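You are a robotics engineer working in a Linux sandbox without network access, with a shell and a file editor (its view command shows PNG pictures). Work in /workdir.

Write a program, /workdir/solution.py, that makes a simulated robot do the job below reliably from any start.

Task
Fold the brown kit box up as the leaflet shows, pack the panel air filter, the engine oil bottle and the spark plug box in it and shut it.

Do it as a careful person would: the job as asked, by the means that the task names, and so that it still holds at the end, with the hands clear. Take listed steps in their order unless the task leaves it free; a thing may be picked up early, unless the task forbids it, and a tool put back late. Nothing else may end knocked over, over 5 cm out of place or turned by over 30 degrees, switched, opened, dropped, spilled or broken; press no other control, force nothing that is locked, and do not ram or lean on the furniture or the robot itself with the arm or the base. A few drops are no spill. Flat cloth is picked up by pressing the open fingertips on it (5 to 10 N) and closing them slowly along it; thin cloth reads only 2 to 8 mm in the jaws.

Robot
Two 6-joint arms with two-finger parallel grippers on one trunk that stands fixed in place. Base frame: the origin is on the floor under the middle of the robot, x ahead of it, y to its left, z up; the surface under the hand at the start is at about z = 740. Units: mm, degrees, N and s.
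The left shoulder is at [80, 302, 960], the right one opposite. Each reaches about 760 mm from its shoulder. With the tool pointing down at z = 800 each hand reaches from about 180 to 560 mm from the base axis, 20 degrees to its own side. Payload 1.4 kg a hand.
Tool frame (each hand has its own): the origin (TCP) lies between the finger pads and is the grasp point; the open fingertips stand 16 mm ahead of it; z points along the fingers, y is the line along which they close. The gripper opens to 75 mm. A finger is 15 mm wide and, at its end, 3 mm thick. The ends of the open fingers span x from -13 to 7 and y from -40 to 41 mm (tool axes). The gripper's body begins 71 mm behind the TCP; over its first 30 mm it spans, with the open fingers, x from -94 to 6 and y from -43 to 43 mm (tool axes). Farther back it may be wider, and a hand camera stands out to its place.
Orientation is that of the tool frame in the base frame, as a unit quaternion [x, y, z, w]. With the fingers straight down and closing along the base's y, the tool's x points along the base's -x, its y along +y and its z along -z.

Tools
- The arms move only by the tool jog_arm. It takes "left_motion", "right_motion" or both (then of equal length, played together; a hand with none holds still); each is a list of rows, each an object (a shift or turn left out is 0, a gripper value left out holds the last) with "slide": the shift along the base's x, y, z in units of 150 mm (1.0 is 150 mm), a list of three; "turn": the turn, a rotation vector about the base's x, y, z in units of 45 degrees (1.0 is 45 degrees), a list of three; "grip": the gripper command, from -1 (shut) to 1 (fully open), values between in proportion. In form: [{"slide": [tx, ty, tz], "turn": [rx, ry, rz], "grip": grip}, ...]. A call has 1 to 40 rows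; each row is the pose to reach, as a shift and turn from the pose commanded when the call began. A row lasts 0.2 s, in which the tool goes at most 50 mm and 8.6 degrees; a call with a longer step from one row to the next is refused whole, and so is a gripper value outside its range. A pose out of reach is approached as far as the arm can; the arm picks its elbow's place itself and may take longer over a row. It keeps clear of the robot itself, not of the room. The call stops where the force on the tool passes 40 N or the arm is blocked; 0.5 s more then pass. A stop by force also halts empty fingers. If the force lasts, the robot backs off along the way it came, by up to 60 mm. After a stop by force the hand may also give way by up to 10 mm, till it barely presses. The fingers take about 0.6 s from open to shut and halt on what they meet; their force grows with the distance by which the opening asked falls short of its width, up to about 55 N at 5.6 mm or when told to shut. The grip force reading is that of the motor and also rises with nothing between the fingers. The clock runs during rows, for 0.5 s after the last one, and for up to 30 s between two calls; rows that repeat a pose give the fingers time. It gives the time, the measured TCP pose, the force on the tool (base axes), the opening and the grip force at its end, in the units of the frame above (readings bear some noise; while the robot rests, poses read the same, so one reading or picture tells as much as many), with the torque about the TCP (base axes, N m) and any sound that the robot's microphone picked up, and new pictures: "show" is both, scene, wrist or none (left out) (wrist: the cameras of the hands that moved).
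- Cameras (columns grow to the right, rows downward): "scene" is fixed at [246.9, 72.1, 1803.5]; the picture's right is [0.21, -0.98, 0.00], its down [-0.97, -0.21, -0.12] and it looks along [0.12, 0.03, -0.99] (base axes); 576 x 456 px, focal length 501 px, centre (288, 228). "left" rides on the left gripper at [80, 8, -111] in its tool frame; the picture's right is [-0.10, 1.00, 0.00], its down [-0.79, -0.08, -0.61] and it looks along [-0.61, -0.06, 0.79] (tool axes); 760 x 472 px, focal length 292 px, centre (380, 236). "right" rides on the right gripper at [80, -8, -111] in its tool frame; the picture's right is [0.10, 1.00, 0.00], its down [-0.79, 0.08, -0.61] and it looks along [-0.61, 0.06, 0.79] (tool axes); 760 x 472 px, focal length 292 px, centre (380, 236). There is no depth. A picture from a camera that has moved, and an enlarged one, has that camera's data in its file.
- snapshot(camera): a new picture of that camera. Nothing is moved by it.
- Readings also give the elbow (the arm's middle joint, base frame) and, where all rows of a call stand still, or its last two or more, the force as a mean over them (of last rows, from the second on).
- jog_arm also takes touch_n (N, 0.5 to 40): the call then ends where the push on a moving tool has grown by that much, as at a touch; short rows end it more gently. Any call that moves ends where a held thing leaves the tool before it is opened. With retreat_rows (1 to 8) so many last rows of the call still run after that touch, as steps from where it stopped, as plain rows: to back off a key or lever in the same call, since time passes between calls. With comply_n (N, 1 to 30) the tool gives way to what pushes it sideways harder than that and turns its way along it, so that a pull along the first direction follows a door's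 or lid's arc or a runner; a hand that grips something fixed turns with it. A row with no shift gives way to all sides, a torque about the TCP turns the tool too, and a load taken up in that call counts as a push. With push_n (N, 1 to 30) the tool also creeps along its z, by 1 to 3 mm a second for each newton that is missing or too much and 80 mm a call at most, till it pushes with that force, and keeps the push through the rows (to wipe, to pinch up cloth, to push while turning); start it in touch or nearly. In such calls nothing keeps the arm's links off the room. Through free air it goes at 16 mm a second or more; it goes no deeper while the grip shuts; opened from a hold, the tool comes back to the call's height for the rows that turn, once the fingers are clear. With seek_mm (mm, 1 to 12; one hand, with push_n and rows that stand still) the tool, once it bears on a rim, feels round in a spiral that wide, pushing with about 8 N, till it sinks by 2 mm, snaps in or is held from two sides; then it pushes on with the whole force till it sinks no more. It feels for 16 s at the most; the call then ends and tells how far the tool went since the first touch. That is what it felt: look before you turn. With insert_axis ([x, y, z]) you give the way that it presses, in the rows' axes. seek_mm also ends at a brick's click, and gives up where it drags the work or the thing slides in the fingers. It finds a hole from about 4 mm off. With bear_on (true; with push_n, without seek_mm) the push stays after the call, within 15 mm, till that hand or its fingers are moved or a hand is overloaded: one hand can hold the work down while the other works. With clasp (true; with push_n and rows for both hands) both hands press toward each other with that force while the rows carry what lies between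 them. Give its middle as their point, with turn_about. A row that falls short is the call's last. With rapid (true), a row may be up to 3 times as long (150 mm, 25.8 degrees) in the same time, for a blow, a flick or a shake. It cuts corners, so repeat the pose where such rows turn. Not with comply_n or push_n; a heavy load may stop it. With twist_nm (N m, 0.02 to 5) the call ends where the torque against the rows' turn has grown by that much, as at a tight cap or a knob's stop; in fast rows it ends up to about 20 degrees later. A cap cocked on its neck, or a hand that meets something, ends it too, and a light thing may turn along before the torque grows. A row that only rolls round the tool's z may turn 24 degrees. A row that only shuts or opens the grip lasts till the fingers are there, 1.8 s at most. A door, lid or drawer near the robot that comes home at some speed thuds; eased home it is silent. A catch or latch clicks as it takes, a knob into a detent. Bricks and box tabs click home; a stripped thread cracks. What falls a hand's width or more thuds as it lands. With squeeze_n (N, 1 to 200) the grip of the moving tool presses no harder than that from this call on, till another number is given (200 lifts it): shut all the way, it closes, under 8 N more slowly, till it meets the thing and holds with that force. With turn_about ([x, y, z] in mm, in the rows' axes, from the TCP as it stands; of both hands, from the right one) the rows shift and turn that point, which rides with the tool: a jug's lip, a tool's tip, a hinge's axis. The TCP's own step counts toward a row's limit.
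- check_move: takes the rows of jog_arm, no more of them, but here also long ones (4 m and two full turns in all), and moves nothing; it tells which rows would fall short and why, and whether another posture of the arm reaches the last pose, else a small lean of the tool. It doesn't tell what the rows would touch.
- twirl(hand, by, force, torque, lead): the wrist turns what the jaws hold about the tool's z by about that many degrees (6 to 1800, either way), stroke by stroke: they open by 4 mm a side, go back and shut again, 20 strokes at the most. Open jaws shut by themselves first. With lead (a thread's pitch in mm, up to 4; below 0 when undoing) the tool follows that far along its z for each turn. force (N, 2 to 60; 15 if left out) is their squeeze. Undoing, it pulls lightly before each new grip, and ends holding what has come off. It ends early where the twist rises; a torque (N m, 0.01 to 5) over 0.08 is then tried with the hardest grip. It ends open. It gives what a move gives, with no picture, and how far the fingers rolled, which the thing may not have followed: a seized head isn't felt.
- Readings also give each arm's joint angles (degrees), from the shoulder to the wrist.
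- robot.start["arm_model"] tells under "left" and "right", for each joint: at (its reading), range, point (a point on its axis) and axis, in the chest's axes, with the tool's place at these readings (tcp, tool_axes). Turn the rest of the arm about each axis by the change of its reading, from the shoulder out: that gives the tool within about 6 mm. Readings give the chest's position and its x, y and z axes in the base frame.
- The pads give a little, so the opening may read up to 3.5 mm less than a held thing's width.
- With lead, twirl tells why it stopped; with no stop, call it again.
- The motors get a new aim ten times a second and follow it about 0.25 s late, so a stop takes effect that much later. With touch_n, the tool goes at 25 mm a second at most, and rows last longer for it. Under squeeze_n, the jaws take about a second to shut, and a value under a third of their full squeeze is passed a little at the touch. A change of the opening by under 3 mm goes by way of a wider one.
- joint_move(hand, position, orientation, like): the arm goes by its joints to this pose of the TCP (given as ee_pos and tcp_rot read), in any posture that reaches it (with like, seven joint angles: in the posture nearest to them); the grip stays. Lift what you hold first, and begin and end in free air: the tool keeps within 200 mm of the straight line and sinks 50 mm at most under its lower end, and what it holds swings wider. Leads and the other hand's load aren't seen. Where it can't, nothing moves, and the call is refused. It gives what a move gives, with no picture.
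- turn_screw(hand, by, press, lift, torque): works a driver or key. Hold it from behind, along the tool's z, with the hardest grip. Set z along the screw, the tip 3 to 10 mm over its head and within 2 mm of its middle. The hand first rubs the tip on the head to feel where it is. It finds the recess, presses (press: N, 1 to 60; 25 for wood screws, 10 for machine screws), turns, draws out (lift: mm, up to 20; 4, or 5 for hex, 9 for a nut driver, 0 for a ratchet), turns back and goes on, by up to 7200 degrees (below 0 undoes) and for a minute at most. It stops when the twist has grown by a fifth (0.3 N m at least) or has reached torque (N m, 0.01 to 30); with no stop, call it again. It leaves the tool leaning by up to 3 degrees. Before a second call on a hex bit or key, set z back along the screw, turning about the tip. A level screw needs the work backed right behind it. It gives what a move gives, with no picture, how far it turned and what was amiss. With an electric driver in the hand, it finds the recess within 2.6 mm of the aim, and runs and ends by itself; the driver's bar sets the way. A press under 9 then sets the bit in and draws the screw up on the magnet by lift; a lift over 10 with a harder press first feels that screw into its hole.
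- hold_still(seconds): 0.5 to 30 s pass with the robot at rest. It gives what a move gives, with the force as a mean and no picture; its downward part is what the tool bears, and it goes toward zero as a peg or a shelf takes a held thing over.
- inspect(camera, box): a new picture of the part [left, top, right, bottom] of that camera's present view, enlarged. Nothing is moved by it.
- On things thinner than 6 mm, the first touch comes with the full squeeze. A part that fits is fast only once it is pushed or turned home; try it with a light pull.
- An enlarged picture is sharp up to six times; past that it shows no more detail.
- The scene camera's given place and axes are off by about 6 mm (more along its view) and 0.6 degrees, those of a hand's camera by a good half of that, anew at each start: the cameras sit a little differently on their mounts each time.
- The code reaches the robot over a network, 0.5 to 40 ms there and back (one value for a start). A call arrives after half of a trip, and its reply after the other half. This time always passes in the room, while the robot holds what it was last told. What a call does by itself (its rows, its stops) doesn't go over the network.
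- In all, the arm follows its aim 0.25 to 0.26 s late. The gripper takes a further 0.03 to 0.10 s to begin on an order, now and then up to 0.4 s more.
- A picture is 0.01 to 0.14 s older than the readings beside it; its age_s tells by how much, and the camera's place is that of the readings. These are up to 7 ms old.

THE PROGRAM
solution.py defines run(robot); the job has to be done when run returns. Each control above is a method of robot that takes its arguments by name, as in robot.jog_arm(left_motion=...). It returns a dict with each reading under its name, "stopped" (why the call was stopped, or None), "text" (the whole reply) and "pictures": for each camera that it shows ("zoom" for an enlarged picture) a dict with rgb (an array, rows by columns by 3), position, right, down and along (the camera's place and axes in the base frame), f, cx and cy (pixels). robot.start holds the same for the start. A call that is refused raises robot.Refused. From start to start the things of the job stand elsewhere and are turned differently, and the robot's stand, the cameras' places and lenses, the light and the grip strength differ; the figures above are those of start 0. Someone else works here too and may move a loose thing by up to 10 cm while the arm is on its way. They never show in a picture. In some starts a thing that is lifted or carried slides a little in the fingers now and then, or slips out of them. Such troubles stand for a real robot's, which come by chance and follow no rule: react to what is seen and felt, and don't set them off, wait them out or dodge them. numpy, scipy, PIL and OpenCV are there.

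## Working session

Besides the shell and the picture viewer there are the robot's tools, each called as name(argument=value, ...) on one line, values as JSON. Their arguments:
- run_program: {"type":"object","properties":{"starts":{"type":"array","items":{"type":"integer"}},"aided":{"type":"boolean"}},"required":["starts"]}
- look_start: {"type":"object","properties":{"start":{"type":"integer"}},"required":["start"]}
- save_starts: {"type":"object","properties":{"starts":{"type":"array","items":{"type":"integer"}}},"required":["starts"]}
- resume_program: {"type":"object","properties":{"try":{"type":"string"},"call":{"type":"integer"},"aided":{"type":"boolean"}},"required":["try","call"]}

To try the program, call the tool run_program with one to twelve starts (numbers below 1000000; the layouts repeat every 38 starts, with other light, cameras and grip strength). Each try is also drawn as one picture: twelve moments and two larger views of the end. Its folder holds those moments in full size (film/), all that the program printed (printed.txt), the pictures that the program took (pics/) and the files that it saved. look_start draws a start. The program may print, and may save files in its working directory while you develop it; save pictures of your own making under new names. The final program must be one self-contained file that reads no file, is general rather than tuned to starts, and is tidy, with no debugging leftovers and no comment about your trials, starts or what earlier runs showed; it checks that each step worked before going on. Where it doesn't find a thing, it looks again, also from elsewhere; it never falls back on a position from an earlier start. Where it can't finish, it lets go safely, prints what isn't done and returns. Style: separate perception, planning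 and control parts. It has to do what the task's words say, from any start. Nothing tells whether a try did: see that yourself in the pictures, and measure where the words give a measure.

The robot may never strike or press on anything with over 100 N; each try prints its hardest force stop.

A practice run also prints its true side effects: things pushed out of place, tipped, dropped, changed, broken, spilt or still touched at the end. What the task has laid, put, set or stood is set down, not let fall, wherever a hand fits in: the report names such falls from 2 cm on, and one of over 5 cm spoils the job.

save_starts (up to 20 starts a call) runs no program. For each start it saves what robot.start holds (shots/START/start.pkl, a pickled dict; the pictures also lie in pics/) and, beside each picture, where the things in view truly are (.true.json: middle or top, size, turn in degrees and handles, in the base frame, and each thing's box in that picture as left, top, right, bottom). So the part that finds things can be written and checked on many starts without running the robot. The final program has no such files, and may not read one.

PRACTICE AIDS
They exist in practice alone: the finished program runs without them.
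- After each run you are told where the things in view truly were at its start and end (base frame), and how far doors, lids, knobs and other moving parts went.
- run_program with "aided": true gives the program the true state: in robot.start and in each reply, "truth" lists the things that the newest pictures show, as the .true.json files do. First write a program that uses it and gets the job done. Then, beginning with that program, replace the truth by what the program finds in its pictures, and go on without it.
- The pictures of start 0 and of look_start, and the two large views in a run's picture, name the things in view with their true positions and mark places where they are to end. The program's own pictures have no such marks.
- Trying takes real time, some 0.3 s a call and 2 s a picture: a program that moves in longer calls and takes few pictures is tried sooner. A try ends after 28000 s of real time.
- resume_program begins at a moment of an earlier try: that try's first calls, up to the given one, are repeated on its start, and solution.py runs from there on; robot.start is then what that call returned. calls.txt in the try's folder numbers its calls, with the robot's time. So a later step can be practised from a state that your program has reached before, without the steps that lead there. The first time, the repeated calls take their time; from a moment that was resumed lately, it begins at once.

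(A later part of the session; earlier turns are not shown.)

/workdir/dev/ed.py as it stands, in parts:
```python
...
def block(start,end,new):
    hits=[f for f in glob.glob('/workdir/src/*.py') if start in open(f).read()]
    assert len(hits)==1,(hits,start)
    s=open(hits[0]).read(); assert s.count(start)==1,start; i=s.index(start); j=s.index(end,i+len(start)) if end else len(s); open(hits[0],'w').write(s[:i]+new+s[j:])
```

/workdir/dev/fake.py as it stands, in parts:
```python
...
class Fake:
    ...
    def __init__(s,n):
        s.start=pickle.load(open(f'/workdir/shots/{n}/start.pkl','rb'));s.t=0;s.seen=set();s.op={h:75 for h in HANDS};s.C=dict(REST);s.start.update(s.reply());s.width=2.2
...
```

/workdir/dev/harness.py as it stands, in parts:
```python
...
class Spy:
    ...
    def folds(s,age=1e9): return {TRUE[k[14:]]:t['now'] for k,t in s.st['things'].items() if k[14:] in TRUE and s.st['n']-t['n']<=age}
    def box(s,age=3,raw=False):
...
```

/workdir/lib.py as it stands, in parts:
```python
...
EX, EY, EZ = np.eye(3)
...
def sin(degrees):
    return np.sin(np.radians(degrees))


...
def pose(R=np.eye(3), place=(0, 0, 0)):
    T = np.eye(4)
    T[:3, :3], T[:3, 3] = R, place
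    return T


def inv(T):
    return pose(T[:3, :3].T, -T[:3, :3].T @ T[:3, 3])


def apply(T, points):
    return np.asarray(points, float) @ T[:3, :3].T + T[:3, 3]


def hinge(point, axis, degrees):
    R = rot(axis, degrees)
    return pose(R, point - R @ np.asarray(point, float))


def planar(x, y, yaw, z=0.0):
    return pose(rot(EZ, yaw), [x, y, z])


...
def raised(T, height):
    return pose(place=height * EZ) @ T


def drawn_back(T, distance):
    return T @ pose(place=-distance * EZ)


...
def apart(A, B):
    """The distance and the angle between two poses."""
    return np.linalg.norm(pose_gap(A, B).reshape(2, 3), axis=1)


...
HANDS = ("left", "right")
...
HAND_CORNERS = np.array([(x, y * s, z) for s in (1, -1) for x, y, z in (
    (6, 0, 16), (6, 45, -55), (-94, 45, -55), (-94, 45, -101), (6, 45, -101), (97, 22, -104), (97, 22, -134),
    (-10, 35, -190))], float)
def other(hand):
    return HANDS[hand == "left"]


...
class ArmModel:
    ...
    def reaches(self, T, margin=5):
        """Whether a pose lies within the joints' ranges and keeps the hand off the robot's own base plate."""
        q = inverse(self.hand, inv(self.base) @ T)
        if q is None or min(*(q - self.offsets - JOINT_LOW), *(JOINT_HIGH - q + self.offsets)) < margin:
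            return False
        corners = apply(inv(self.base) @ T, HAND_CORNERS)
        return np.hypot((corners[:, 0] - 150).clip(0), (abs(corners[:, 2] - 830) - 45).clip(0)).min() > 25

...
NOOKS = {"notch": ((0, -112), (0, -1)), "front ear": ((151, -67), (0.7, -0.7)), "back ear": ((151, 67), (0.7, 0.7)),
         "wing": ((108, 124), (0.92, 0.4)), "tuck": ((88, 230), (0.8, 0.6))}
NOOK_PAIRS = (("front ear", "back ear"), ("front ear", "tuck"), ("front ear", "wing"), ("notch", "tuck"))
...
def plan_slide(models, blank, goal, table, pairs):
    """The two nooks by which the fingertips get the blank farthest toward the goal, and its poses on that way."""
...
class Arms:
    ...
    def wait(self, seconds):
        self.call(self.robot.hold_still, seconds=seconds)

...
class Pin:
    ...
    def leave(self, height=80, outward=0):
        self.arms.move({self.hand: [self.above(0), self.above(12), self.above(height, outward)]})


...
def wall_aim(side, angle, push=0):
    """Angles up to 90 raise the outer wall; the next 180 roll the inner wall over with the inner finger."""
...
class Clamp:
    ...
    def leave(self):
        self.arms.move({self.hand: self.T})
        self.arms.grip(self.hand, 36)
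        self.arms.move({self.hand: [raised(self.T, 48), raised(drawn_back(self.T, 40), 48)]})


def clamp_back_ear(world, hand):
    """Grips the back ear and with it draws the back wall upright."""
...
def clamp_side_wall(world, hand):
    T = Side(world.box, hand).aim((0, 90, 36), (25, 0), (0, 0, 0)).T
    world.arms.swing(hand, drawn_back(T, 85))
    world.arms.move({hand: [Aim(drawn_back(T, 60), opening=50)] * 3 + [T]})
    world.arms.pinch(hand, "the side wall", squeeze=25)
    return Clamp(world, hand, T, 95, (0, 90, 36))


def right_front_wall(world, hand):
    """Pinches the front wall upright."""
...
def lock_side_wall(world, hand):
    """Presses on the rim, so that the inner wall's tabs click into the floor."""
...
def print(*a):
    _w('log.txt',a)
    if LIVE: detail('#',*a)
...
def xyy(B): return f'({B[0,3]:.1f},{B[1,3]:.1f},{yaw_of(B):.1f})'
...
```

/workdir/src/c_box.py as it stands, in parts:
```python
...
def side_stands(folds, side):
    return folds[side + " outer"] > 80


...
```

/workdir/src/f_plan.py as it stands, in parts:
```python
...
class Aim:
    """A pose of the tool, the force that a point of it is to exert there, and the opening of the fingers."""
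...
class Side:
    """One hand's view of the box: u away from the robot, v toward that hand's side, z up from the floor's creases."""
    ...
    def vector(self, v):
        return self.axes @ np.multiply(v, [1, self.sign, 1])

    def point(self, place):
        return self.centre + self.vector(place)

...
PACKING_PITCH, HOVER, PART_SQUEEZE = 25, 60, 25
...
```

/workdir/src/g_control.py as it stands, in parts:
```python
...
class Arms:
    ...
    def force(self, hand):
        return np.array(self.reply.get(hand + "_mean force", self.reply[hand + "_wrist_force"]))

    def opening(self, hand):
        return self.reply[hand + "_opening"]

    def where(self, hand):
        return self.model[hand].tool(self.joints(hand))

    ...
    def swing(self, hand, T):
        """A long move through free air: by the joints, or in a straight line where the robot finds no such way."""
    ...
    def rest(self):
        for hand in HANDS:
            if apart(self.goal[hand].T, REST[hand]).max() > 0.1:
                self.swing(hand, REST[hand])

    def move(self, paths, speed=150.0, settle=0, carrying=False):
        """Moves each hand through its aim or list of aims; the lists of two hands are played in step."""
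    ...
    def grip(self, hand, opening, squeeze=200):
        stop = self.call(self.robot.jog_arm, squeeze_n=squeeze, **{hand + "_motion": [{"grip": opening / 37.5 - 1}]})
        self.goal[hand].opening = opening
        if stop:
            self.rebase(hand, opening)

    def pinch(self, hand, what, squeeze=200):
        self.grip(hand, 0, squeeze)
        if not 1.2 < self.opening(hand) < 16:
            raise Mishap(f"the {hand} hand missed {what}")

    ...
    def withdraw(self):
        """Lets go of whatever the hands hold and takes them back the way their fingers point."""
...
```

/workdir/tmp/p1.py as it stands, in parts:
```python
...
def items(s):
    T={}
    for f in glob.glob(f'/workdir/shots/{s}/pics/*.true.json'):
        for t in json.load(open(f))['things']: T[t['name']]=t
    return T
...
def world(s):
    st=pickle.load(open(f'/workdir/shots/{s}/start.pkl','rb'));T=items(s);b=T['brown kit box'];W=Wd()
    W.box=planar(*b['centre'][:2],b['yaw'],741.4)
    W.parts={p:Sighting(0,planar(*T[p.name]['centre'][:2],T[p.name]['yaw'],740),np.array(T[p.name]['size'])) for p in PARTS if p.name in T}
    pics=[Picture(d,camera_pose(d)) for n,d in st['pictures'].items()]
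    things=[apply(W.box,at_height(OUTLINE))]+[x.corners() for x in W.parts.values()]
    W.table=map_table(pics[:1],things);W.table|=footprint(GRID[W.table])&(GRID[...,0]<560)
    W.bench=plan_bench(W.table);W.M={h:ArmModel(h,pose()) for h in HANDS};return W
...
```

```bash
cd /workdir; ./ed <<'E'
sub('aim((235, 445, 950), (22, 22)).T','aim((240, 360, 950), (15, 15, 25)).T')
sub('''        if model.reaches(T, 8):
            return T''','''        if model.reaches(T, 8) and abs(apply(T, HAND_CORNERS)[:, 1]).max() < SIDE_LIMIT:
            return T''')
sub('''REST = {hand''','''SIDE_LIMIT = 470  # how far to the side a hand goes of its own choice, since walls may stand beside the table
REST = {hand''')
sub('''            if score > best + 1 and all(models[hand].reaches(raised(spot @ hold, z), 8) for z in (0, HOVER)):
                best, plan = score, (hand, frame, hold, spot)''','''            if score > best + 1 and abs(place[1]) < SIDE_LIMIT and all(
                    models[hand].reaches(raised(spot @ hold, z), 8) for z in (0, HOVER)):
                best, plan = score, (hand, frame, hold, spot)''')
sub('((350, 330), (620, 250), (480, 560))','((350, 330), (620, 330))')
block('    def withdraw(self):','class World:','''    def withdraw(self):
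        """Lets go of whatever the hands hold and takes them back the way their fingers point, then up and away."""
        for hand in HANDS:
            if apart(self.goal[hand].T, REST[hand]).max() > 0.1:
                for back, up in ((0, 0), (50, 10), (0, 90), (0, 100)):
                    T = raised(drawn_back(self.where(hand), back), up)
                    with contextlib.suppress(Mishap):
                        self.move({hand: Aim(T, opening=min(self.opening(hand) + 10, 75))}, speed=100, settle=1)
        with contextlib.suppress(Mishap):
            self.rest()


''')
sub('import collections\n','import collections\nimport contextlib\n')
sub('''            step.skill(world, *step.arguments)
''','''            step.skill(world, *step.arguments)
            world.arms.rest()
''')
block('    def grip(u, z=30, opening=None):','def lock_side_wall','''    def grip(u, back=0, opening=None):
        return side.aim((u, 42, 30), (0, 35, 0, 90), (0, 0, 16 + back), opening=opening)

    arms.swing(hand, grip(-68, 90).T)
    arms.move({hand: [grip(-68, 65, 50)] * 3 + [grip(-68), grip(-63, opening=24), grip(-59, opening=8)]}, settle=1)
    arms.pinch(hand, "the front wall")
    arms.grip(hand, 40)
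    arms.move({hand: grip(-59, 90)})


''')
block('def fold_side_wall','# ======================================================================================================\n# Control: the lid','''def get_under_side_wall(world, hand, clamp):
    """Tips the box so that the fingertips get under the side wall."""
    arms, side = world.arms, Side(world.box, hand)
    arms.swing(hand, side.aim((0, 250, 60), (15, 58)).T)
    arms.move({hand: side.aim((0, 240, 10), (15, 58), opening=0), clamp.hand: clamp.tipped(6)}, settle=2)
    arms.move({hand: side.aim((0, 200, 10), (15, 58))})
    arms.move({clamp.hand: [clamp.T, clamp.against()]}, speed=60)


def straddle_side_wall(world, hand, clamp, angle):
    """Takes a side wall that has sprung half open between the open fingertips and stands it up again."""
    arms, side = world.arms, Side(world.box, hand)
    upright = wall_aim(side, angle)
    path = [side.tipped(upright.T, 93.2, out) for out in np.linspace(100 - world.folds[hand + " outer"], 0, 5)]
    arms.swing(hand, drawn_back(path[0], 70))
    arms.move({hand: Aim(drawn_back(path[0], 40), opening=upright.opening), clamp.hand: clamp.against()}, settle=2)
    arms.move({hand: path}, speed=80)


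def fold_side_wall(world, hand):
    """Raises a side wall, rolls it over the ears and locks it, while the other hand holds the box."""
    arms, side, clicks = world.arms, Side(world.box, hand), world.arms.clicks
    if side_stands(world.folds, other(hand)):
        clamp = clamp_side_wall(world, other(hand))
    else:
        clamp = clamp_back_ear(world, other(hand))
        arms.move({clamp.hand: clamp.against()})
    bend = world.folds[hand + " rim"] + world.folds[hand + " inner"]
    first = min(90 + bend, 200) if bend > 50 else 15
    if bend > 50:
        straddle_side_wall(world, hand, clamp, first)
    else:
        if world.folds["front"] < 82:
            right_front_wall(world, hand)
        get_under_side_wall(world, hand, clamp)
    for angles in (np.r_[first:205:15, 210], (225, 240), (250, 260)):
        pushes = np.interp(angles, (15, 30, 90, 110, 180, 230), (0, 1.5, 1.5, 2.5, 3.5, 0))
        arms.move({hand: [wall_aim(side, angle, push) for angle, push in zip(angles, pushes)],
                   clamp.hand: [clamp.against(force) for force in map(arc_force, angles, pushes)]}, speed=80)
    arms.grip(hand, 0, squeeze=SQ)
    arms.move({hand: [side.aim((0, 89, z), (34, 0)) for z in (28, 11)]}, speed=30)
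    arms.move({hand: side.aim((0, 89, 18), (34, 0))}, speed=30)
    arms.grip(hand, 30)
    lock_side_wall(world, hand)
    world.clicks[hand] += arms.clicks - clicks
    clamp.leave()


''')
block('    def __init__(self, world, hand, T, edge, point):','    def leave(self):\n        self.arms.move({self.hand: self.T})','''    def __init__(self, world, hand, T, edge, point, press):
        self.arms, self.hand, self.side = world.arms, hand, Side(world.box, hand)
        self.T, self.edge, self.point, self.press = T, edge, apply(inv(T), self.side.point(point)), press

    def tipped(self, angle):
        return self.side.tipped(self.T, self.edge, angle)

    def against(self, force=(0, 0, 0)):
        return Aim(self.T, self.side.vector((0, 0.7 * force[1], -self.press)), self.point)

''')
sub('215, corner)','215, corner, 6)')
sub('95, (0, 90, 36))','95, (0, 90, 36), 10)')
sub('''    def aim(self, place, stance''','''    def tipped(self, T, v, angle):
        """A pose tipped outward about a line along u on the table."""
        return hinge(self.point((0, v, 0)), -self.sign * self.vector(EX), angle) @ T

    def aim(self, place, stance''')
E
./mk 'SQ=15;USE_TRUTH=2;RESUME=("076_start26",292);STOP_AT="pack|wings"'; python3 dev/fake.py 26 -c 2>&1 | tail -30 | cut -c1-200
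```

```text
0 0 move the spark plug box aside
11 15 move the engine oil bottle aside
21 27 move the panel air filter aside
31 39 slide the blank between the hands
42 58 pry the front wall off the table
61 85 pry the lid off the table
80 116 fold the back wall up
105 159 fold the front wall up
120 195 turn the box to face the robot
128 210 fold the left ears in
144 252 fold the right ears in
160 294 roll the left side wall over
Traceback (most recent call last):
  File "/workdir/dev/fake.py", line 43, in <module>
    step.skill(W,*step.arguments);W.arms.rest();W.folds.update(step.folds)
    ~~~~~~~~~~^^^^^^^^^^^^^^^^^^^
  File "/workdir/lib.py", line 1439, in fold_side_wall
    arms.grip(hand, 0, squeeze=SQ)
                               ^^
NameError: name 'SQ' is not defined
```

```bash
cd /workdir; ./ed <<'E'
sub('squeeze=SQ','squeeze=15')
block('''    if side_stands(world.folds, other(hand)):
        clamp = clamp_side_wall''','    for angles in (np.r_','''    other_stands, bend = side_stands(world.folds, other(hand)), world.folds[hand + " rim"] + world.folds[hand + " inner"]
    clamp = (clamp_side_wall if other_stands else clamp_back_ear)(world, other(hand))
    first = min(90 + bend, 200) if bend > 50 else 15
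    if bend > 50:
        straddle_side_wall(world, hand, clamp, first)
    else:
        if not other_stands:
            arms.move({clamp.hand: clamp.against()})
            right_front_wall(world, hand)
        get_under_side_wall(world, hand, clamp)
''')
E
./mk 'USE_TRUTH=2;RESUME=("076_start26",292);STOP_AT="wings"'; python3 dev/fake.py 26 -c 2>&1 | tail -n +12 | cut -c1-200
```

```text
160 294 roll the left side wall over
190 334 roll the right side wall over
212 365 pack the panel air filter
225 381 pack the engine oil bottle
238 397 pack the spark plug box
251 414 fold the wings in and lower the lid
! 261 left margin 3 plate 332 [  6.9  49.9  47.2  84.6  49.5 -81.3] check:if (m<5 or pl<20) and (n,h) not in s.seen: s.seen.
274 454 tuck the flap in and shut the lid
dry ok 295 486 s
```

resume_program(try="076_start26", call=292, aided=true)

```text
start 26: the program ran to its end; ended at 528 s after 105 calls; force stops 0; side effects: none; picture: runs/077_start26/film.png
truly, at the start (base frame, mm): brown kit box middle [351.0, -29.0, 741.0], turned -103.0 degrees; panel air filter middle [518.0, 199.0, 750.0], turned 10.0 degrees; brown kit box inside top [355.0, -29.0, 743.0], turned -103.0 degrees; engine oil bottle middle [455.0, -308.0, 752.0], turned 67.0 degrees; spark plug box middle [294.0, 295.0, 752.0], turned -84.0 degrees; brown kit box right outer wall middle [324.0, -148.0, 741.0], turned to -0.0 degrees (shut 90.0, open 0.0); brown kit box right wall top middle [317.0, -180.0, 741.0], turned to 0.0 degrees (shut 90.0, open 0.0); brown kit box right front ear middle [241.0, -123.0, 741.0], turned to -0.0 degrees (shut 90.0, open 0.0); brown kit box right inner wall middle [310.0, -211.0, 741.0], turned to 0.0 degrees (shut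 90.0, open 0.0); brown kit box right back ear middle [410.0, -161.0, 741.0], turned to 0.0 degrees (shut 90.0, open 0.0); brown kit box front wall middle [265.0, -10.0, 741.0], turned to 0.0 degrees (shut 90.0, open 0.0); brown kit box back wall middle [437.0, -48.0, 741.0], turned to -0.0 degrees (shut 90.0, open 0.0); brown kit box left front ear middle [292.0, 104.0, 741.0], turned to -0.0 degrees (shut 90.0, open 0.0); brown kit box right lid wing middle [500.0, -168.0, 741.0], turned to 0.0 degrees (shut 90.0, open 0.0); brown kit box lid middle [521.0, -67.0, 741.0], turned to -0.0 degrees (shut 90.0, open 0.0); brown kit box left outer wall middle [378.0, 91.0, 741.0], turned to -0.0 degrees (shut 90.0, open 0.0)
truly, at the end (base frame, mm): brown kit box middle [425.0, -9.0, 741.0], turned -87.0 degrees; panel air filter middle [576.0, 266.0, 750.0], turned -2.0 degrees; brown kit box inside top [429.0, -9.0, 743.0], turned -87.0 degrees; engine oil bottle middle [578.0, -337.0, 752.0], turned -2.0 degrees; spark plug box middle [406.0, 454.0, 752.0], turned 12.0 degrees; brown kit box right inner wall middle [436.0, -195.0, 743.0], turned to 0.4 degrees (shut 90.0, open 0.0); brown kit box left wall top middle [417.0, 122.0, 789.0], turned to 27.9 degrees (shut 90.0, open 0.0); brown kit box left inner wall middle [419.0, 99.0, 808.0], turned to 69.7 degrees (shut 90.0, open 0.0); brown kit box right wall top middle [434.0, -164.0, 742.0], turned to 0.6 degrees (shut 90.0, open 0.0); brown kit box right front ear middle [394.0, -96.0, 772.0], turned to 101.4 degrees (shut 90.0, open 0.0); brown kit box left front ear middle [384.0, 80.0, 772.0], turned to 87.6 degrees (shut 90.0, open 0.0); brown kit box left outer wall middle [419.0, 103.0, 764.0], turned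 to 49.8 degrees (shut 90.0, open 0.0); brown kit box right outer wall middle [432.0, -131.0, 742.0], turned to 0.3 degrees (shut 90.0, open 0.0); brown kit box left lid wing middle [507.0, 99.0, 854.0], turned to -1.2 degrees (shut 90.0, open 0.0); brown kit box right lid wing middle [519.0, -107.0, 855.0], turned to 0.0 degrees (shut 90.0, open 0.0); brown kit box right back ear middle [470.0, -93.0, 774.0], turned to 98.6 degrees (shut 90.0, open 0.0)
truly, parts that move: brown kit box right outer wall turns from 90 (shut) to 0 (open) degrees: -0 at the start, -0 to 2.3 on the way, 0.3 at the end; brown kit box right wall top turns from 90 (shut) to 0 (open) degrees: 0 at the start, 0 to 0.8 on the way, 0.6 at the end; brown kit box right front ear turns from 90 (shut) to 0 (open) degrees: -0 at the start, -13.8 to 172 on the way, 101.4 at the end; brown kit box right inner wall turns from 90 (shut) to 0 (open) degrees: 0 at the start, 0 to 0.5 on the way, 0.4 at the end; brown kit box right back ear turns from 90 (shut) to 0 (open) degrees: 0 at the start, -7.4 to 170.1 on the way, 98.6 at the end; brown kit box front wall turns from 90 (shut) to 0 (open) degrees: 0 at the start, 0 to 141.4 on the way, 83.7 at the end; brown kit box back wall turns from 90 (shut) to 0 (open) degrees: -0 at the start, -0 to 138.8 on the way, 77.8 at the end; brown kit box left front ear turns from 90 (shut) to 0 (open) degrees: -0 at the start, -13.8 to 172 on the way, 87.6 at the end
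```

```bash
cd /workdir; ./lg 077 . | cut -c1-220
```

```text
== 077_start26 292:roll-l {(424.0,-5.0,-88.4) F=84 B=78 lid=-4 LFe=84 Lo=47 Lt=28 Li=67} 318:roll-l {(423.8,-6.4,-87.8) F=84 B=78 lid=-4 Lo=50 Lt=28 Li=68} 344:roll-l {(424.9,-7.8,-87.6) F=84 B=78 lid=-4 Lo=49 Lt=28 Li=6
```

```bash
cd /workdir; ./dt 077_start26 293 316 | cut -c1-170
```

```text
293 clamp_back_ear SW r[29 84 104]F[0 -2 -1]o36.1 
294 clamp_back_ear r[32 86 29]F[-1 1 0]o10.1 B=75
295 clamp_back_ear r[32 85 28]F[0 0 0]o2.7 RBe=100 x=421 y=-4 yaw=-86
296 clamp_back_ear r[27 85 18]F[-2 1 0]o2.7 RFe=104 B=92
297 clamp_back_ear r[25 85 18]F[-2 1 0]o2.1 
298 straddle_side_wall SW l[-40 166 77]F[0 -1 -2]o0.0 r[25 85 18]F[-2 1 0]o2.1 
299 straddle_side_wall l[-22 145 65]F[1 0 -2]o55.4 r[26 85 19]F[0 -1 -5]o2.1 RFe=102 B=87
300 straddle_side_wall l[1 73 50]F[3 -3 -2]o55.4 r[26 84 19]F[0 0 -5]o2.1 LFe=112 Lo=79 Li=65 Lt=50
301 fsw l[3 69 44]F[3 -2 -8]o48.5 r[26 86 19]F[2 0 -7]o2.1 LFe=127 Lo=89 Li=73 Lt=42
302 fsw l[15 75 43]F[11 -3 -28]o32.3 r[26 87 19]F[0 -2 -7]o2.1 RBe=98 LFe=124 Lo=91 Li=96 Lt=22 LBe=116 x=427 yaw=-90
303 fsw l[17 77 46]F[11 -6 -27]o26.7 r[26 88 19]F[-1 -3 -6]o2.1 LFe=116 Li=122 Lt=-3 LBe=110
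304 fsw l[7 84 33]F[5 -1 -16]o8.8 r[26 87 19]F[1 -2 -7]o2.1 LFe=90 Li=120 Lt=60 LBe=90
305 fsw l[11 86 20]F[6 -1 -16]o9.2 r[26 87 19]F[0 -1 -6]o2.1 Li=113 Lt=67
306 fsw l[9 85 22]F[-1 2 3]o9.0 r[26 87 19]F[1 -2 -8]o2.1 RBe=100 x=425 y=-6
307 fsw l[6 85 22]F[-1 1 1]o30.0 r[26 87 19]F[1 -1 -7]o2.1 Lo=89 Li=106 Lt=59
308 lock_side_wall l[-1 90 71]F[3 -2 0]o30.0 r[26 87 19]F[0 0 -7]o2.1 LFe=88 Lo=60 Li=72 Lt=31 yaw=-88
309 lock_side_wall l[-1 89 72]F[1 0 0]o0.0 r[26 87 19]F[1 -1 -7]o2.1 Lo=50
310 lock_side_wall l[-30 120 129]F[-3 2 0]o0.0 r[26 87 19]F[1 -2 -7]o2.1 Li=67 Lt=28
311 leave l[-30 120 129]F[-2 2 0]o0.0 r[27 86 21]F[1 -1 0]o2.1 
312 leave l[-30 120 129]F[-2 1 0]o0.0 r[25 85 19]F[0 0 0]o36.1 B=78 LFe=84
313 leave l[-30 120 129]F[-2 1 1]o0.0 r[-1 81 96]F[-2 1 1]o36.1 Lo=47
314 rest SW r[-1 81 96]F[-2 1 1]o36.1 
315 rest SW 
# 318 429s roll the left side wall over
```

```bash
cd /workdir; ./ed <<'E'
sub('first = min(90 + bend, 200) if','first = np.clip(72 + bend, 176, 200) if')
block('''    arms.move({hand: [side.aim((0, 89, z), (34, 0)) for z in (28, 11)]}''','    arms.grip(hand, 30)\n    lock','''    arms.move({hand: [side.aim((0, 89, z), (34, 0), force=(0, 0, -pull)) for z, pull in ((28, 10), (12, 16), (12, 4))]},
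              speed=50)
''')
E
./mk 'USE_TRUTH=2;RESUME=("076_start26",259);STOP_AT="wings"'
```

```text
(no output)
```

resume_program(try="076_start26", call=259, aided=true)

```text
start 26: the program ran to its end; ended at 481 s after 114 calls; force stops 0; side effects: none; picture: runs/078_start26/film.png
truly, at the start (base frame, mm): brown kit box middle [351.0, -29.0, 741.0], turned -103.0 degrees; panel air filter middle [518.0, 199.0, 750.0], turned 10.0 degrees; brown kit box inside top [355.0, -29.0, 743.0], turned -103.0 degrees; engine oil bottle middle [455.0, -308.0, 752.0], turned 67.0 degrees; spark plug box middle [294.0, 295.0, 752.0], turned -84.0 degrees; brown kit box right outer wall middle [324.0, -148.0, 741.0], turned to -0.0 degrees (shut 90.0, open 0.0); brown kit box right wall top middle [317.0, -180.0, 741.0], turned to 0.0 degrees (shut 90.0, open 0.0); brown kit box right front ear middle [241.0, -123.0, 741.0], turned to -0.0 degrees (shut 90.0, open 0.0); brown kit box right inner wall middle [310.0, -211.0, 741.0], turned to 0.0 degrees (shut 90.0, open 0.0); brown kit box right back ear middle [410.0, -161.0, 741.0], turned to 0.0 degrees (shut 90.0, open 0.0); brown kit box front wall middle [265.0, -10.0, 741.0], turned to 0.0 degrees (shut 90.0, open 0.0); brown kit box back wall middle [437.0, -48.0, 741.0], turned to -0.0 degrees (shut 90.0, open 0.0); brown kit box left front ear middle [292.0, 104.0, 741.0], turned to -0.0 degrees (shut 90.0, open 0.0); brown kit box right lid wing middle [500.0, -168.0, 741.0], turned to 0.0 degrees (shut 90.0, open 0.0); brown kit box lid middle [521.0, -67.0, 741.0], turned to -0.0 degrees (shut 90.0, open 0.0); brown kit box left outer wall middle [378.0, 91.0, 741.0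], turned to -0.0 degrees (shut 90.0, open 0.0)
truly, at the end (base frame, mm): brown kit box middle [421.0, -4.0, 741.0], turned -87.0 degrees; panel air filter middle [424.0, 46.0, 753.0], turned -1.0 degrees; brown kit box inside top [425.0, -3.0, 743.0], turned -87.0 degrees; engine oil bottle middle [427.0, -51.0, 755.0], turned 5.0 degrees; spark plug box middle [425.0, -4.0, 755.0], turned 2.0 degrees; brown kit box right front ear middle [390.0, -95.0, 771.0], turned to 89.5 degrees (shut 90.0, open 0.0); brown kit box right wall top middle [425.0, -94.0, 800.0], turned to 88.5 degrees (shut 90.0, open 0.0); brown kit box left wall top middle [417.0, 87.0, 800.0], turned to 81.1 degrees (shut 90.0, open 0.0); brown kit box left lid wing middle [484.0, 103.0, 858.0], turned to -1.4 degrees (shut 90.0, open 0.0); brown kit box right lid wing middle [493.0, -104.0, 858.0], turned to 0.0 degrees (shut 90.0, open 0.0); brown kit box right outer wall middle [425.0, -97.0, 771.0], turned to 89.5 degrees (shut 90.0, open 0.0); brown kit box left inner wall middle [417.0, 83.0, 772.0], turned to 98.1 degrees (shut 90.0, open 0.0); brown kit box front wall middle [360.0, -6.0, 770.0], turned to 85.3 degrees (shut 90.0, open 0.0); brown kit box tuck flap middle [497.0, 0.0, 939.0], turned to -1.0 degrees (shut 90.0, open 0.0)
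truly, parts that move: brown kit box right outer wall turns from 90 (shut) to 0 (open) degrees: -0 at the start, -0 to 90.9 on the way, 89.5 at the end; brown kit box right wall top turns from 90 (shut) to 0 (open) degrees: 0 at the start, 0 to 88.5 on the way, 88.5 at the end; brown kit box right front ear turns from 90 (shut) to 0 (open) degrees: -0 at the start, -13.8 to 172 on the way, 89.5 at the end; brown kit box right inner wall turns from 90 (shut) to 0 (open) degrees: 0 at the start, 0 to 107 on the way, 90.8 at the end; brown kit box right back ear turns from 90 (shut) to 0 (open) degrees: 0 at the start, -7.4 to 170.1 on the way, 89.5 at the end; brown kit box front wall turns from 90 (shut) to 0 (open) degrees: 0 at the start, 0 to 141.4 on the way, 85.3 at the end; brown kit box back wall turns from 90 (shut) to 0 (open) degrees: -0 at the start, -0 to 138.8 on the way, 88.1 at the end; brown kit box left front ear turns from 90 (shut) to 0 (open) degrees: -0 at the start, -13.8 to 172 on the way, 89.5 at the end
```

```bash
cd /workdir; ./lg 078 . | cut -c1-1500; ./dt 078_start26 275 283 | cut -c1-170
```

```text
== 078_start26 259:roll-l [NOTE 283 heard click, click] {(422.0,-4.4,-87.6) F=84 B=88 lid=-4 Lo=90 Lt=82 Li=98} 291:roll-r [NOTE 307 heard click, click] {(420.9,-3.6,-87.6) F=85 B=88 lid=-4 Lo=90 Lt=81 Li=98 Ro=90 Rt=88 Ri=91} 315:pack-air {(420.9,-3.6,-87.6) F=85 B=88 lid=-4 Lo=90 Lt=81 Li=98 Ro=90 Rt=88 Ri=91} 334:pack-oil {(420.9,-3.6,-87.6) F=85 B=88 lid=-4 Lo=90 Lt=81 Li=98 Ro=90 Rt=88 Ri=91} 353:pack-plug {(420.9,-3.6,-87.6) F=85 B=88 lid=-4 Lo=90 Lt=81 Li=98 Ro=90 Rt=88 Ri=91} 372:wings [end call 372 clock 480 real 274]
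275 fsw l[1 72 42]F[0 -1 -3]o48.3 r[24 86 17]F[2 -2 -7]o2.1 RBe=100 LFe=95 Lo=88 Li=46 Lt=74 x=421 y=-4 yaw=-87
276 fsw l[4 77 31]F[0 0 -4]o29.4 r[24 86 17]F[2 -1 -9]o2.1 LFe=92 Lo=90 Li=55 Lt=91 LBe=95
277 fsw l[5 83 31]F[-2 2 -2]o16.4 r[24 86 17]F[3 -2 -8]o2.1 Li=84 Lt=82 LBe=92
278 fsw l[5 83 31]F[-1 2 -3]o16.0 r[24 86 17]F[2 -1 -8]o2.1 Li=86
279 fsw l[6 86 14]F[0 0 -5]o9.7 r[24 86 17]F[2 -2 -10]o2.1 LFe=90 Li=107 Lt=73 LBe=90
280 fsw l[-5 92 8]F[1 0 -3]o29.6 r[24 86 17]F[2 -1 -8]o2.1 Li=105
281 lock_side_wall l[-2 88 72]F[5 -1 0]o29.6 r[25 86 17]F[2 -2 -8]o2.1 Lw=-2
282 lock_side_wall l[-1 88 73]F[3 -2 0]o0.0 r[24 86 17]F[1 -1 -7]o2.1 
# NOTE 283 heard click, click
283 lock_side_wall l[-30 120 130]F[-3 1 0]o0.0 r[25 86 17]F[2 -1 -7]o2.1 Lt=82
```

```bash
cd /workdir; grep -v "^ *true" runs/076_start18/log.txt | cut -c1-200 | head -20; grep -n "true" runs/076_start18/log.txt | head; cat tmp/p1.py
```

```text
frame (-6.1,-2.2,0.2) box (246.8,-6.3,-80.5) bench 405.0 425.0
62 54s move the spark plug box aside
78 70s move the engine oil bottle aside
98 89s move the panel air filter aside
118 108s slide the blank between the hands
 NOTE 122 right hand out of reach, approached as far as the arm can row 1 (row 1: the arm would meet the robot's body; short by 22.0 mm and 0.0 degrees)
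Trying to slide the blank between the hands: right hand out of reach, approached as far as the arm can
133 127s slide the blank between the hands
145 141s slide the blank between the hands
Trying to slide the blank between the hands: the blank is out of the hands' reach
148 141s slide the blank between the hands
Trying to slide the blank between the hands: the blank is out of the hands' reach
151 141s slide the blank between the hands
Trying to slide the blank between the hands: the blank is out of the hands' reach
154 141s slide the blank between the hands
Trying to slide the blank between the hands: the blank is out of the hands' reach
157 141s slide the blank between the hands
Trying to slide the blank between the hands: the blank is out of the hands' reach
160 141s slide the blank between the hands
Trying to slide the blank between the hands: the blank is out of the hands' reach
3: true (246.8,-6.3,-80.5) 
5: true (246.8,-6.3,-80.5) 
7: true (246.8,-6.3,-80.5) 
11: true (246.8,-6.3,-80.5) 
13: true (254.2,-1.6,-89.0) 
16: true (254.2,-1.6,-89.0) 
19: true (254.2,-1.6,-89.0) 
22: true (254.2,-1.6,-89.0) 
25: true (254.2,-1.6,-89.0) 
28: true (254.2,-1.6,-89.0) 
# offline plan check on all layouts: parking and sliding
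import sys;sys.path.insert(0,'/workdir')
from lib import *
import json,glob
def items(s):
    T={}
    for f in glob.glob(f'/workdir/shots/{s}/pics/*.true.json'):
        for t in json.load(open(f))['things']: T[t['name']]=t
    return T
class Wd: pass
def world(s):
    st=pickle.load(open(f'/workdir/shots/{s}/start.pkl','rb'));T=items(s);b=T['brown kit box'];W=Wd()
    W.box=planar(*b['centre'][:2],b['yaw'],741.4)
    W.parts={p:Sighting(0,planar(*T[p.name]['centre'][:2],T[p.name]['yaw'],740),np.array(T[p.name]['size'])) for p in PARTS if p.name in T}
    pics=[Picture(d,camera_pose(d)) for n,d in st['pictures'].items()]
    things=[apply(W.box,at_height(OUTLINE))]+[x.corners() for x in W.parts.values()]
    W.table=map_table(pics[:1],things);W.table|=footprint(GRID[W.table])&(GRID[...,0]<560)
    W.bench=plan_bench(W.table);W.M={h:ArmModel(h,pose()) for h in HANDS};return W
if __name__=='__main__':
  ims=[]
  for s in range(38):
    W=world(s);o=f'{s} {xyy(W.box)} bench {W.bench.crosswise[0,3]:.0f} ';t=time.time()
    im=np.uint8(np.dstack([W.table*150,W.table*150+busy_cells(W.box,W.bench)*60,footprint(apply(W.box,at_height(OUTLINE)))*150]))
    for p in sorted(W.parts,key=lambda p:W.parts[p].pose[0,3]):
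        im[footprint(W.parts[p].corners())]=(0,0,255)
        if (footprint(W.parts[p].corners())&busy_cells(W.box,W.bench)).any():
            tk=taken_cells(W,p);pl=plan_parking(W.M,W.parts[p],tk)
            if pl is None: o+=f"[{p.name[:3]} pull {plan_pull(W.M,W.parts[p]) is not None}]";continue
            W.parts[p]=W.parts[p]._replace(pose=pl[3]);o+=f'[{p.name[:3]} {on_grid(distance_from(tk),pl[3][:2,3])[0]:.0f}]';im[footprint(W.parts[p].corners())]=(0,255,255)
    ims.append(cv2.putText(np.ascontiguousarray(im.transpose(1,0,2)[::-1,::-1][30:260,30:370]),str(s),(5,25),0,.9,(255,255,255),2))
    for k in range(8):
        if not (apart(W.box,W.bench.crosswise)>(22,6)).any(): break
        pl=plan_slide(W.M,W.box,W.bench.crosswise,W.table,NOOK_PAIRS)
        if pl is None: o+=' NOSLIDE';break
        W.box=pl[1][-1];o+=f' s{len(pl[1])}'
    print(o,f'{time.time()-t:.1f}s')
  sheet([cv2.resize(i,None,fx=.62,fy=.62,interpolation=cv2.INTER_AREA) for i in ims],7)
```

```bash
cd /workdir; ./ed <<'E'
sub('''NOOK_PAIRS = (("front ear", "back ear"), ("front ear", "tuck"), ("front ear", "wing"), ("notch", "tuck"))''','''NOOK_PAIRS = (("front ear", "back ear"), ("front ear", "tuck"), ("front ear", "wing"), ("notch", "tuck"),
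              ("wing", "wing"), ("tuck", "wing"))''')
sub(" + np.interp(place[0], (165, 240), (-42, 0))","")
sub("place + 1.5 * abs(sin(tilt)) * EZ","place + 1.5 * sin(tilt) * EZ")
sub('''    arms.grip(hand, 0, squeeze=15)
''','''    arms.grip(hand, 0, squeeze=15)
    arms.wait(1.5)
''')
E
./mk ''; cat > tmp/q3.py <<'E'
import sys;sys.path.insert(0,'/workdir');sys.path.insert(0,'/workdir/tmp')
from lib import *
import p1
rng=np.random.default_rng(0);out=[]
nm=lambda n:next(k[0]+k[-1] for k,v in NOOKS.items() if np.allclose(abs(np.array(v[0])),abs(n[0])) and v[0][1]==n[0][1])
for s in range(38):
  W=p1.world(s);B0=W.box
  for j in range(3):
    W.box=B0 if j==0 else pose(place=[rng.uniform(-30,80),rng.uniform(-80,80),0])@B0@planar(0,0,rng.uniform(-20,20));o='';b=xyy(W.box)
    for k in range(9):
        if not (apart(W.box,W.bench.crosswise)>(22,6)).any(): break
        pl=plan_slide(W.M,W.box,W.bench.crosswise,W.table,NOOK_PAIRS)
        if pl is None: o+=' NOSLIDE'+xyy(W.box);break
        W.box=pl[1][-1];o+=f' {len(pl[1])}'+'-'.join(nm(n) for n in pl[0].values())
    if 'NO' in o or k>3 or (j==0 and 'wg' in o): out.append(f'{s}/{j} {b}{o}')
print('\n'.join(out))
E
python3 tmp/q3.py
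```

```text
0/0 (296.0,149.0,-89.0) 12tk-wg 13fr-tk
2/0 (366.0,91.0,28.0) 6fr-br 12fr-wg 13fr-tk
3/0 (272.0,66.0,-81.0) 12tk-wg 13fr-tk
5/0 (447.0,116.0,-91.0) 10fr-wg 13nh-tk
6/0 (499.0,-140.0,5.0) 8fr-wg 10fr-br 13nh-tk
10/0 (417.0,90.0,-85.0) 12fr-wg 13fr-tk
13/0 (381.0,-143.0,-4.0) 8fr-wg 13fr-tk
18/0 (253.0,-5.0,-81.0) 11tk-wg 13nh-tk
19/0 (384.0,-169.0,83.0) 13fr-wg
22/0 (483.0,-96.0,43.0) 10wg-wg 13fr-tk
23/0 (405.0,12.0,-105.0) 13fr-wg
24/0 (434.0,23.0,121.0) 13fr-wg
29/0 (475.0,-73.0,50.0) 9wg-wg 13fr-tk
30/0 (407.0,-93.0,-50.0) 10wg-wg 13fr-tk
32/0 (388.0,-102.0,112.0) 13fr-wg
36/0 (393.0,-56.0,-39.0) 10wg-wg 13fr-tk
37/0 (426.0,-120.0,-72.0) 13fr-wg
```

```bash
cd /workdir; ./mk 'USE_TRUTH=2'; python3 dev/fake.py 18 -c 2>&1 | grep -v "^[0-9]" | cut -c1-160
```

```text
  swing 33 out 1.0 ARMS motor-j5=14
  swing 41 home 0.0 ARMS j5-j5=2
! 272 left margin 0 plate 342 [  6.7  54.3  39.3  88.3  49.5 -81.4] check:if (m<5 or pl<20) and (n,h) not in s.seen: s.seen.
dry ok 306 507 s
```

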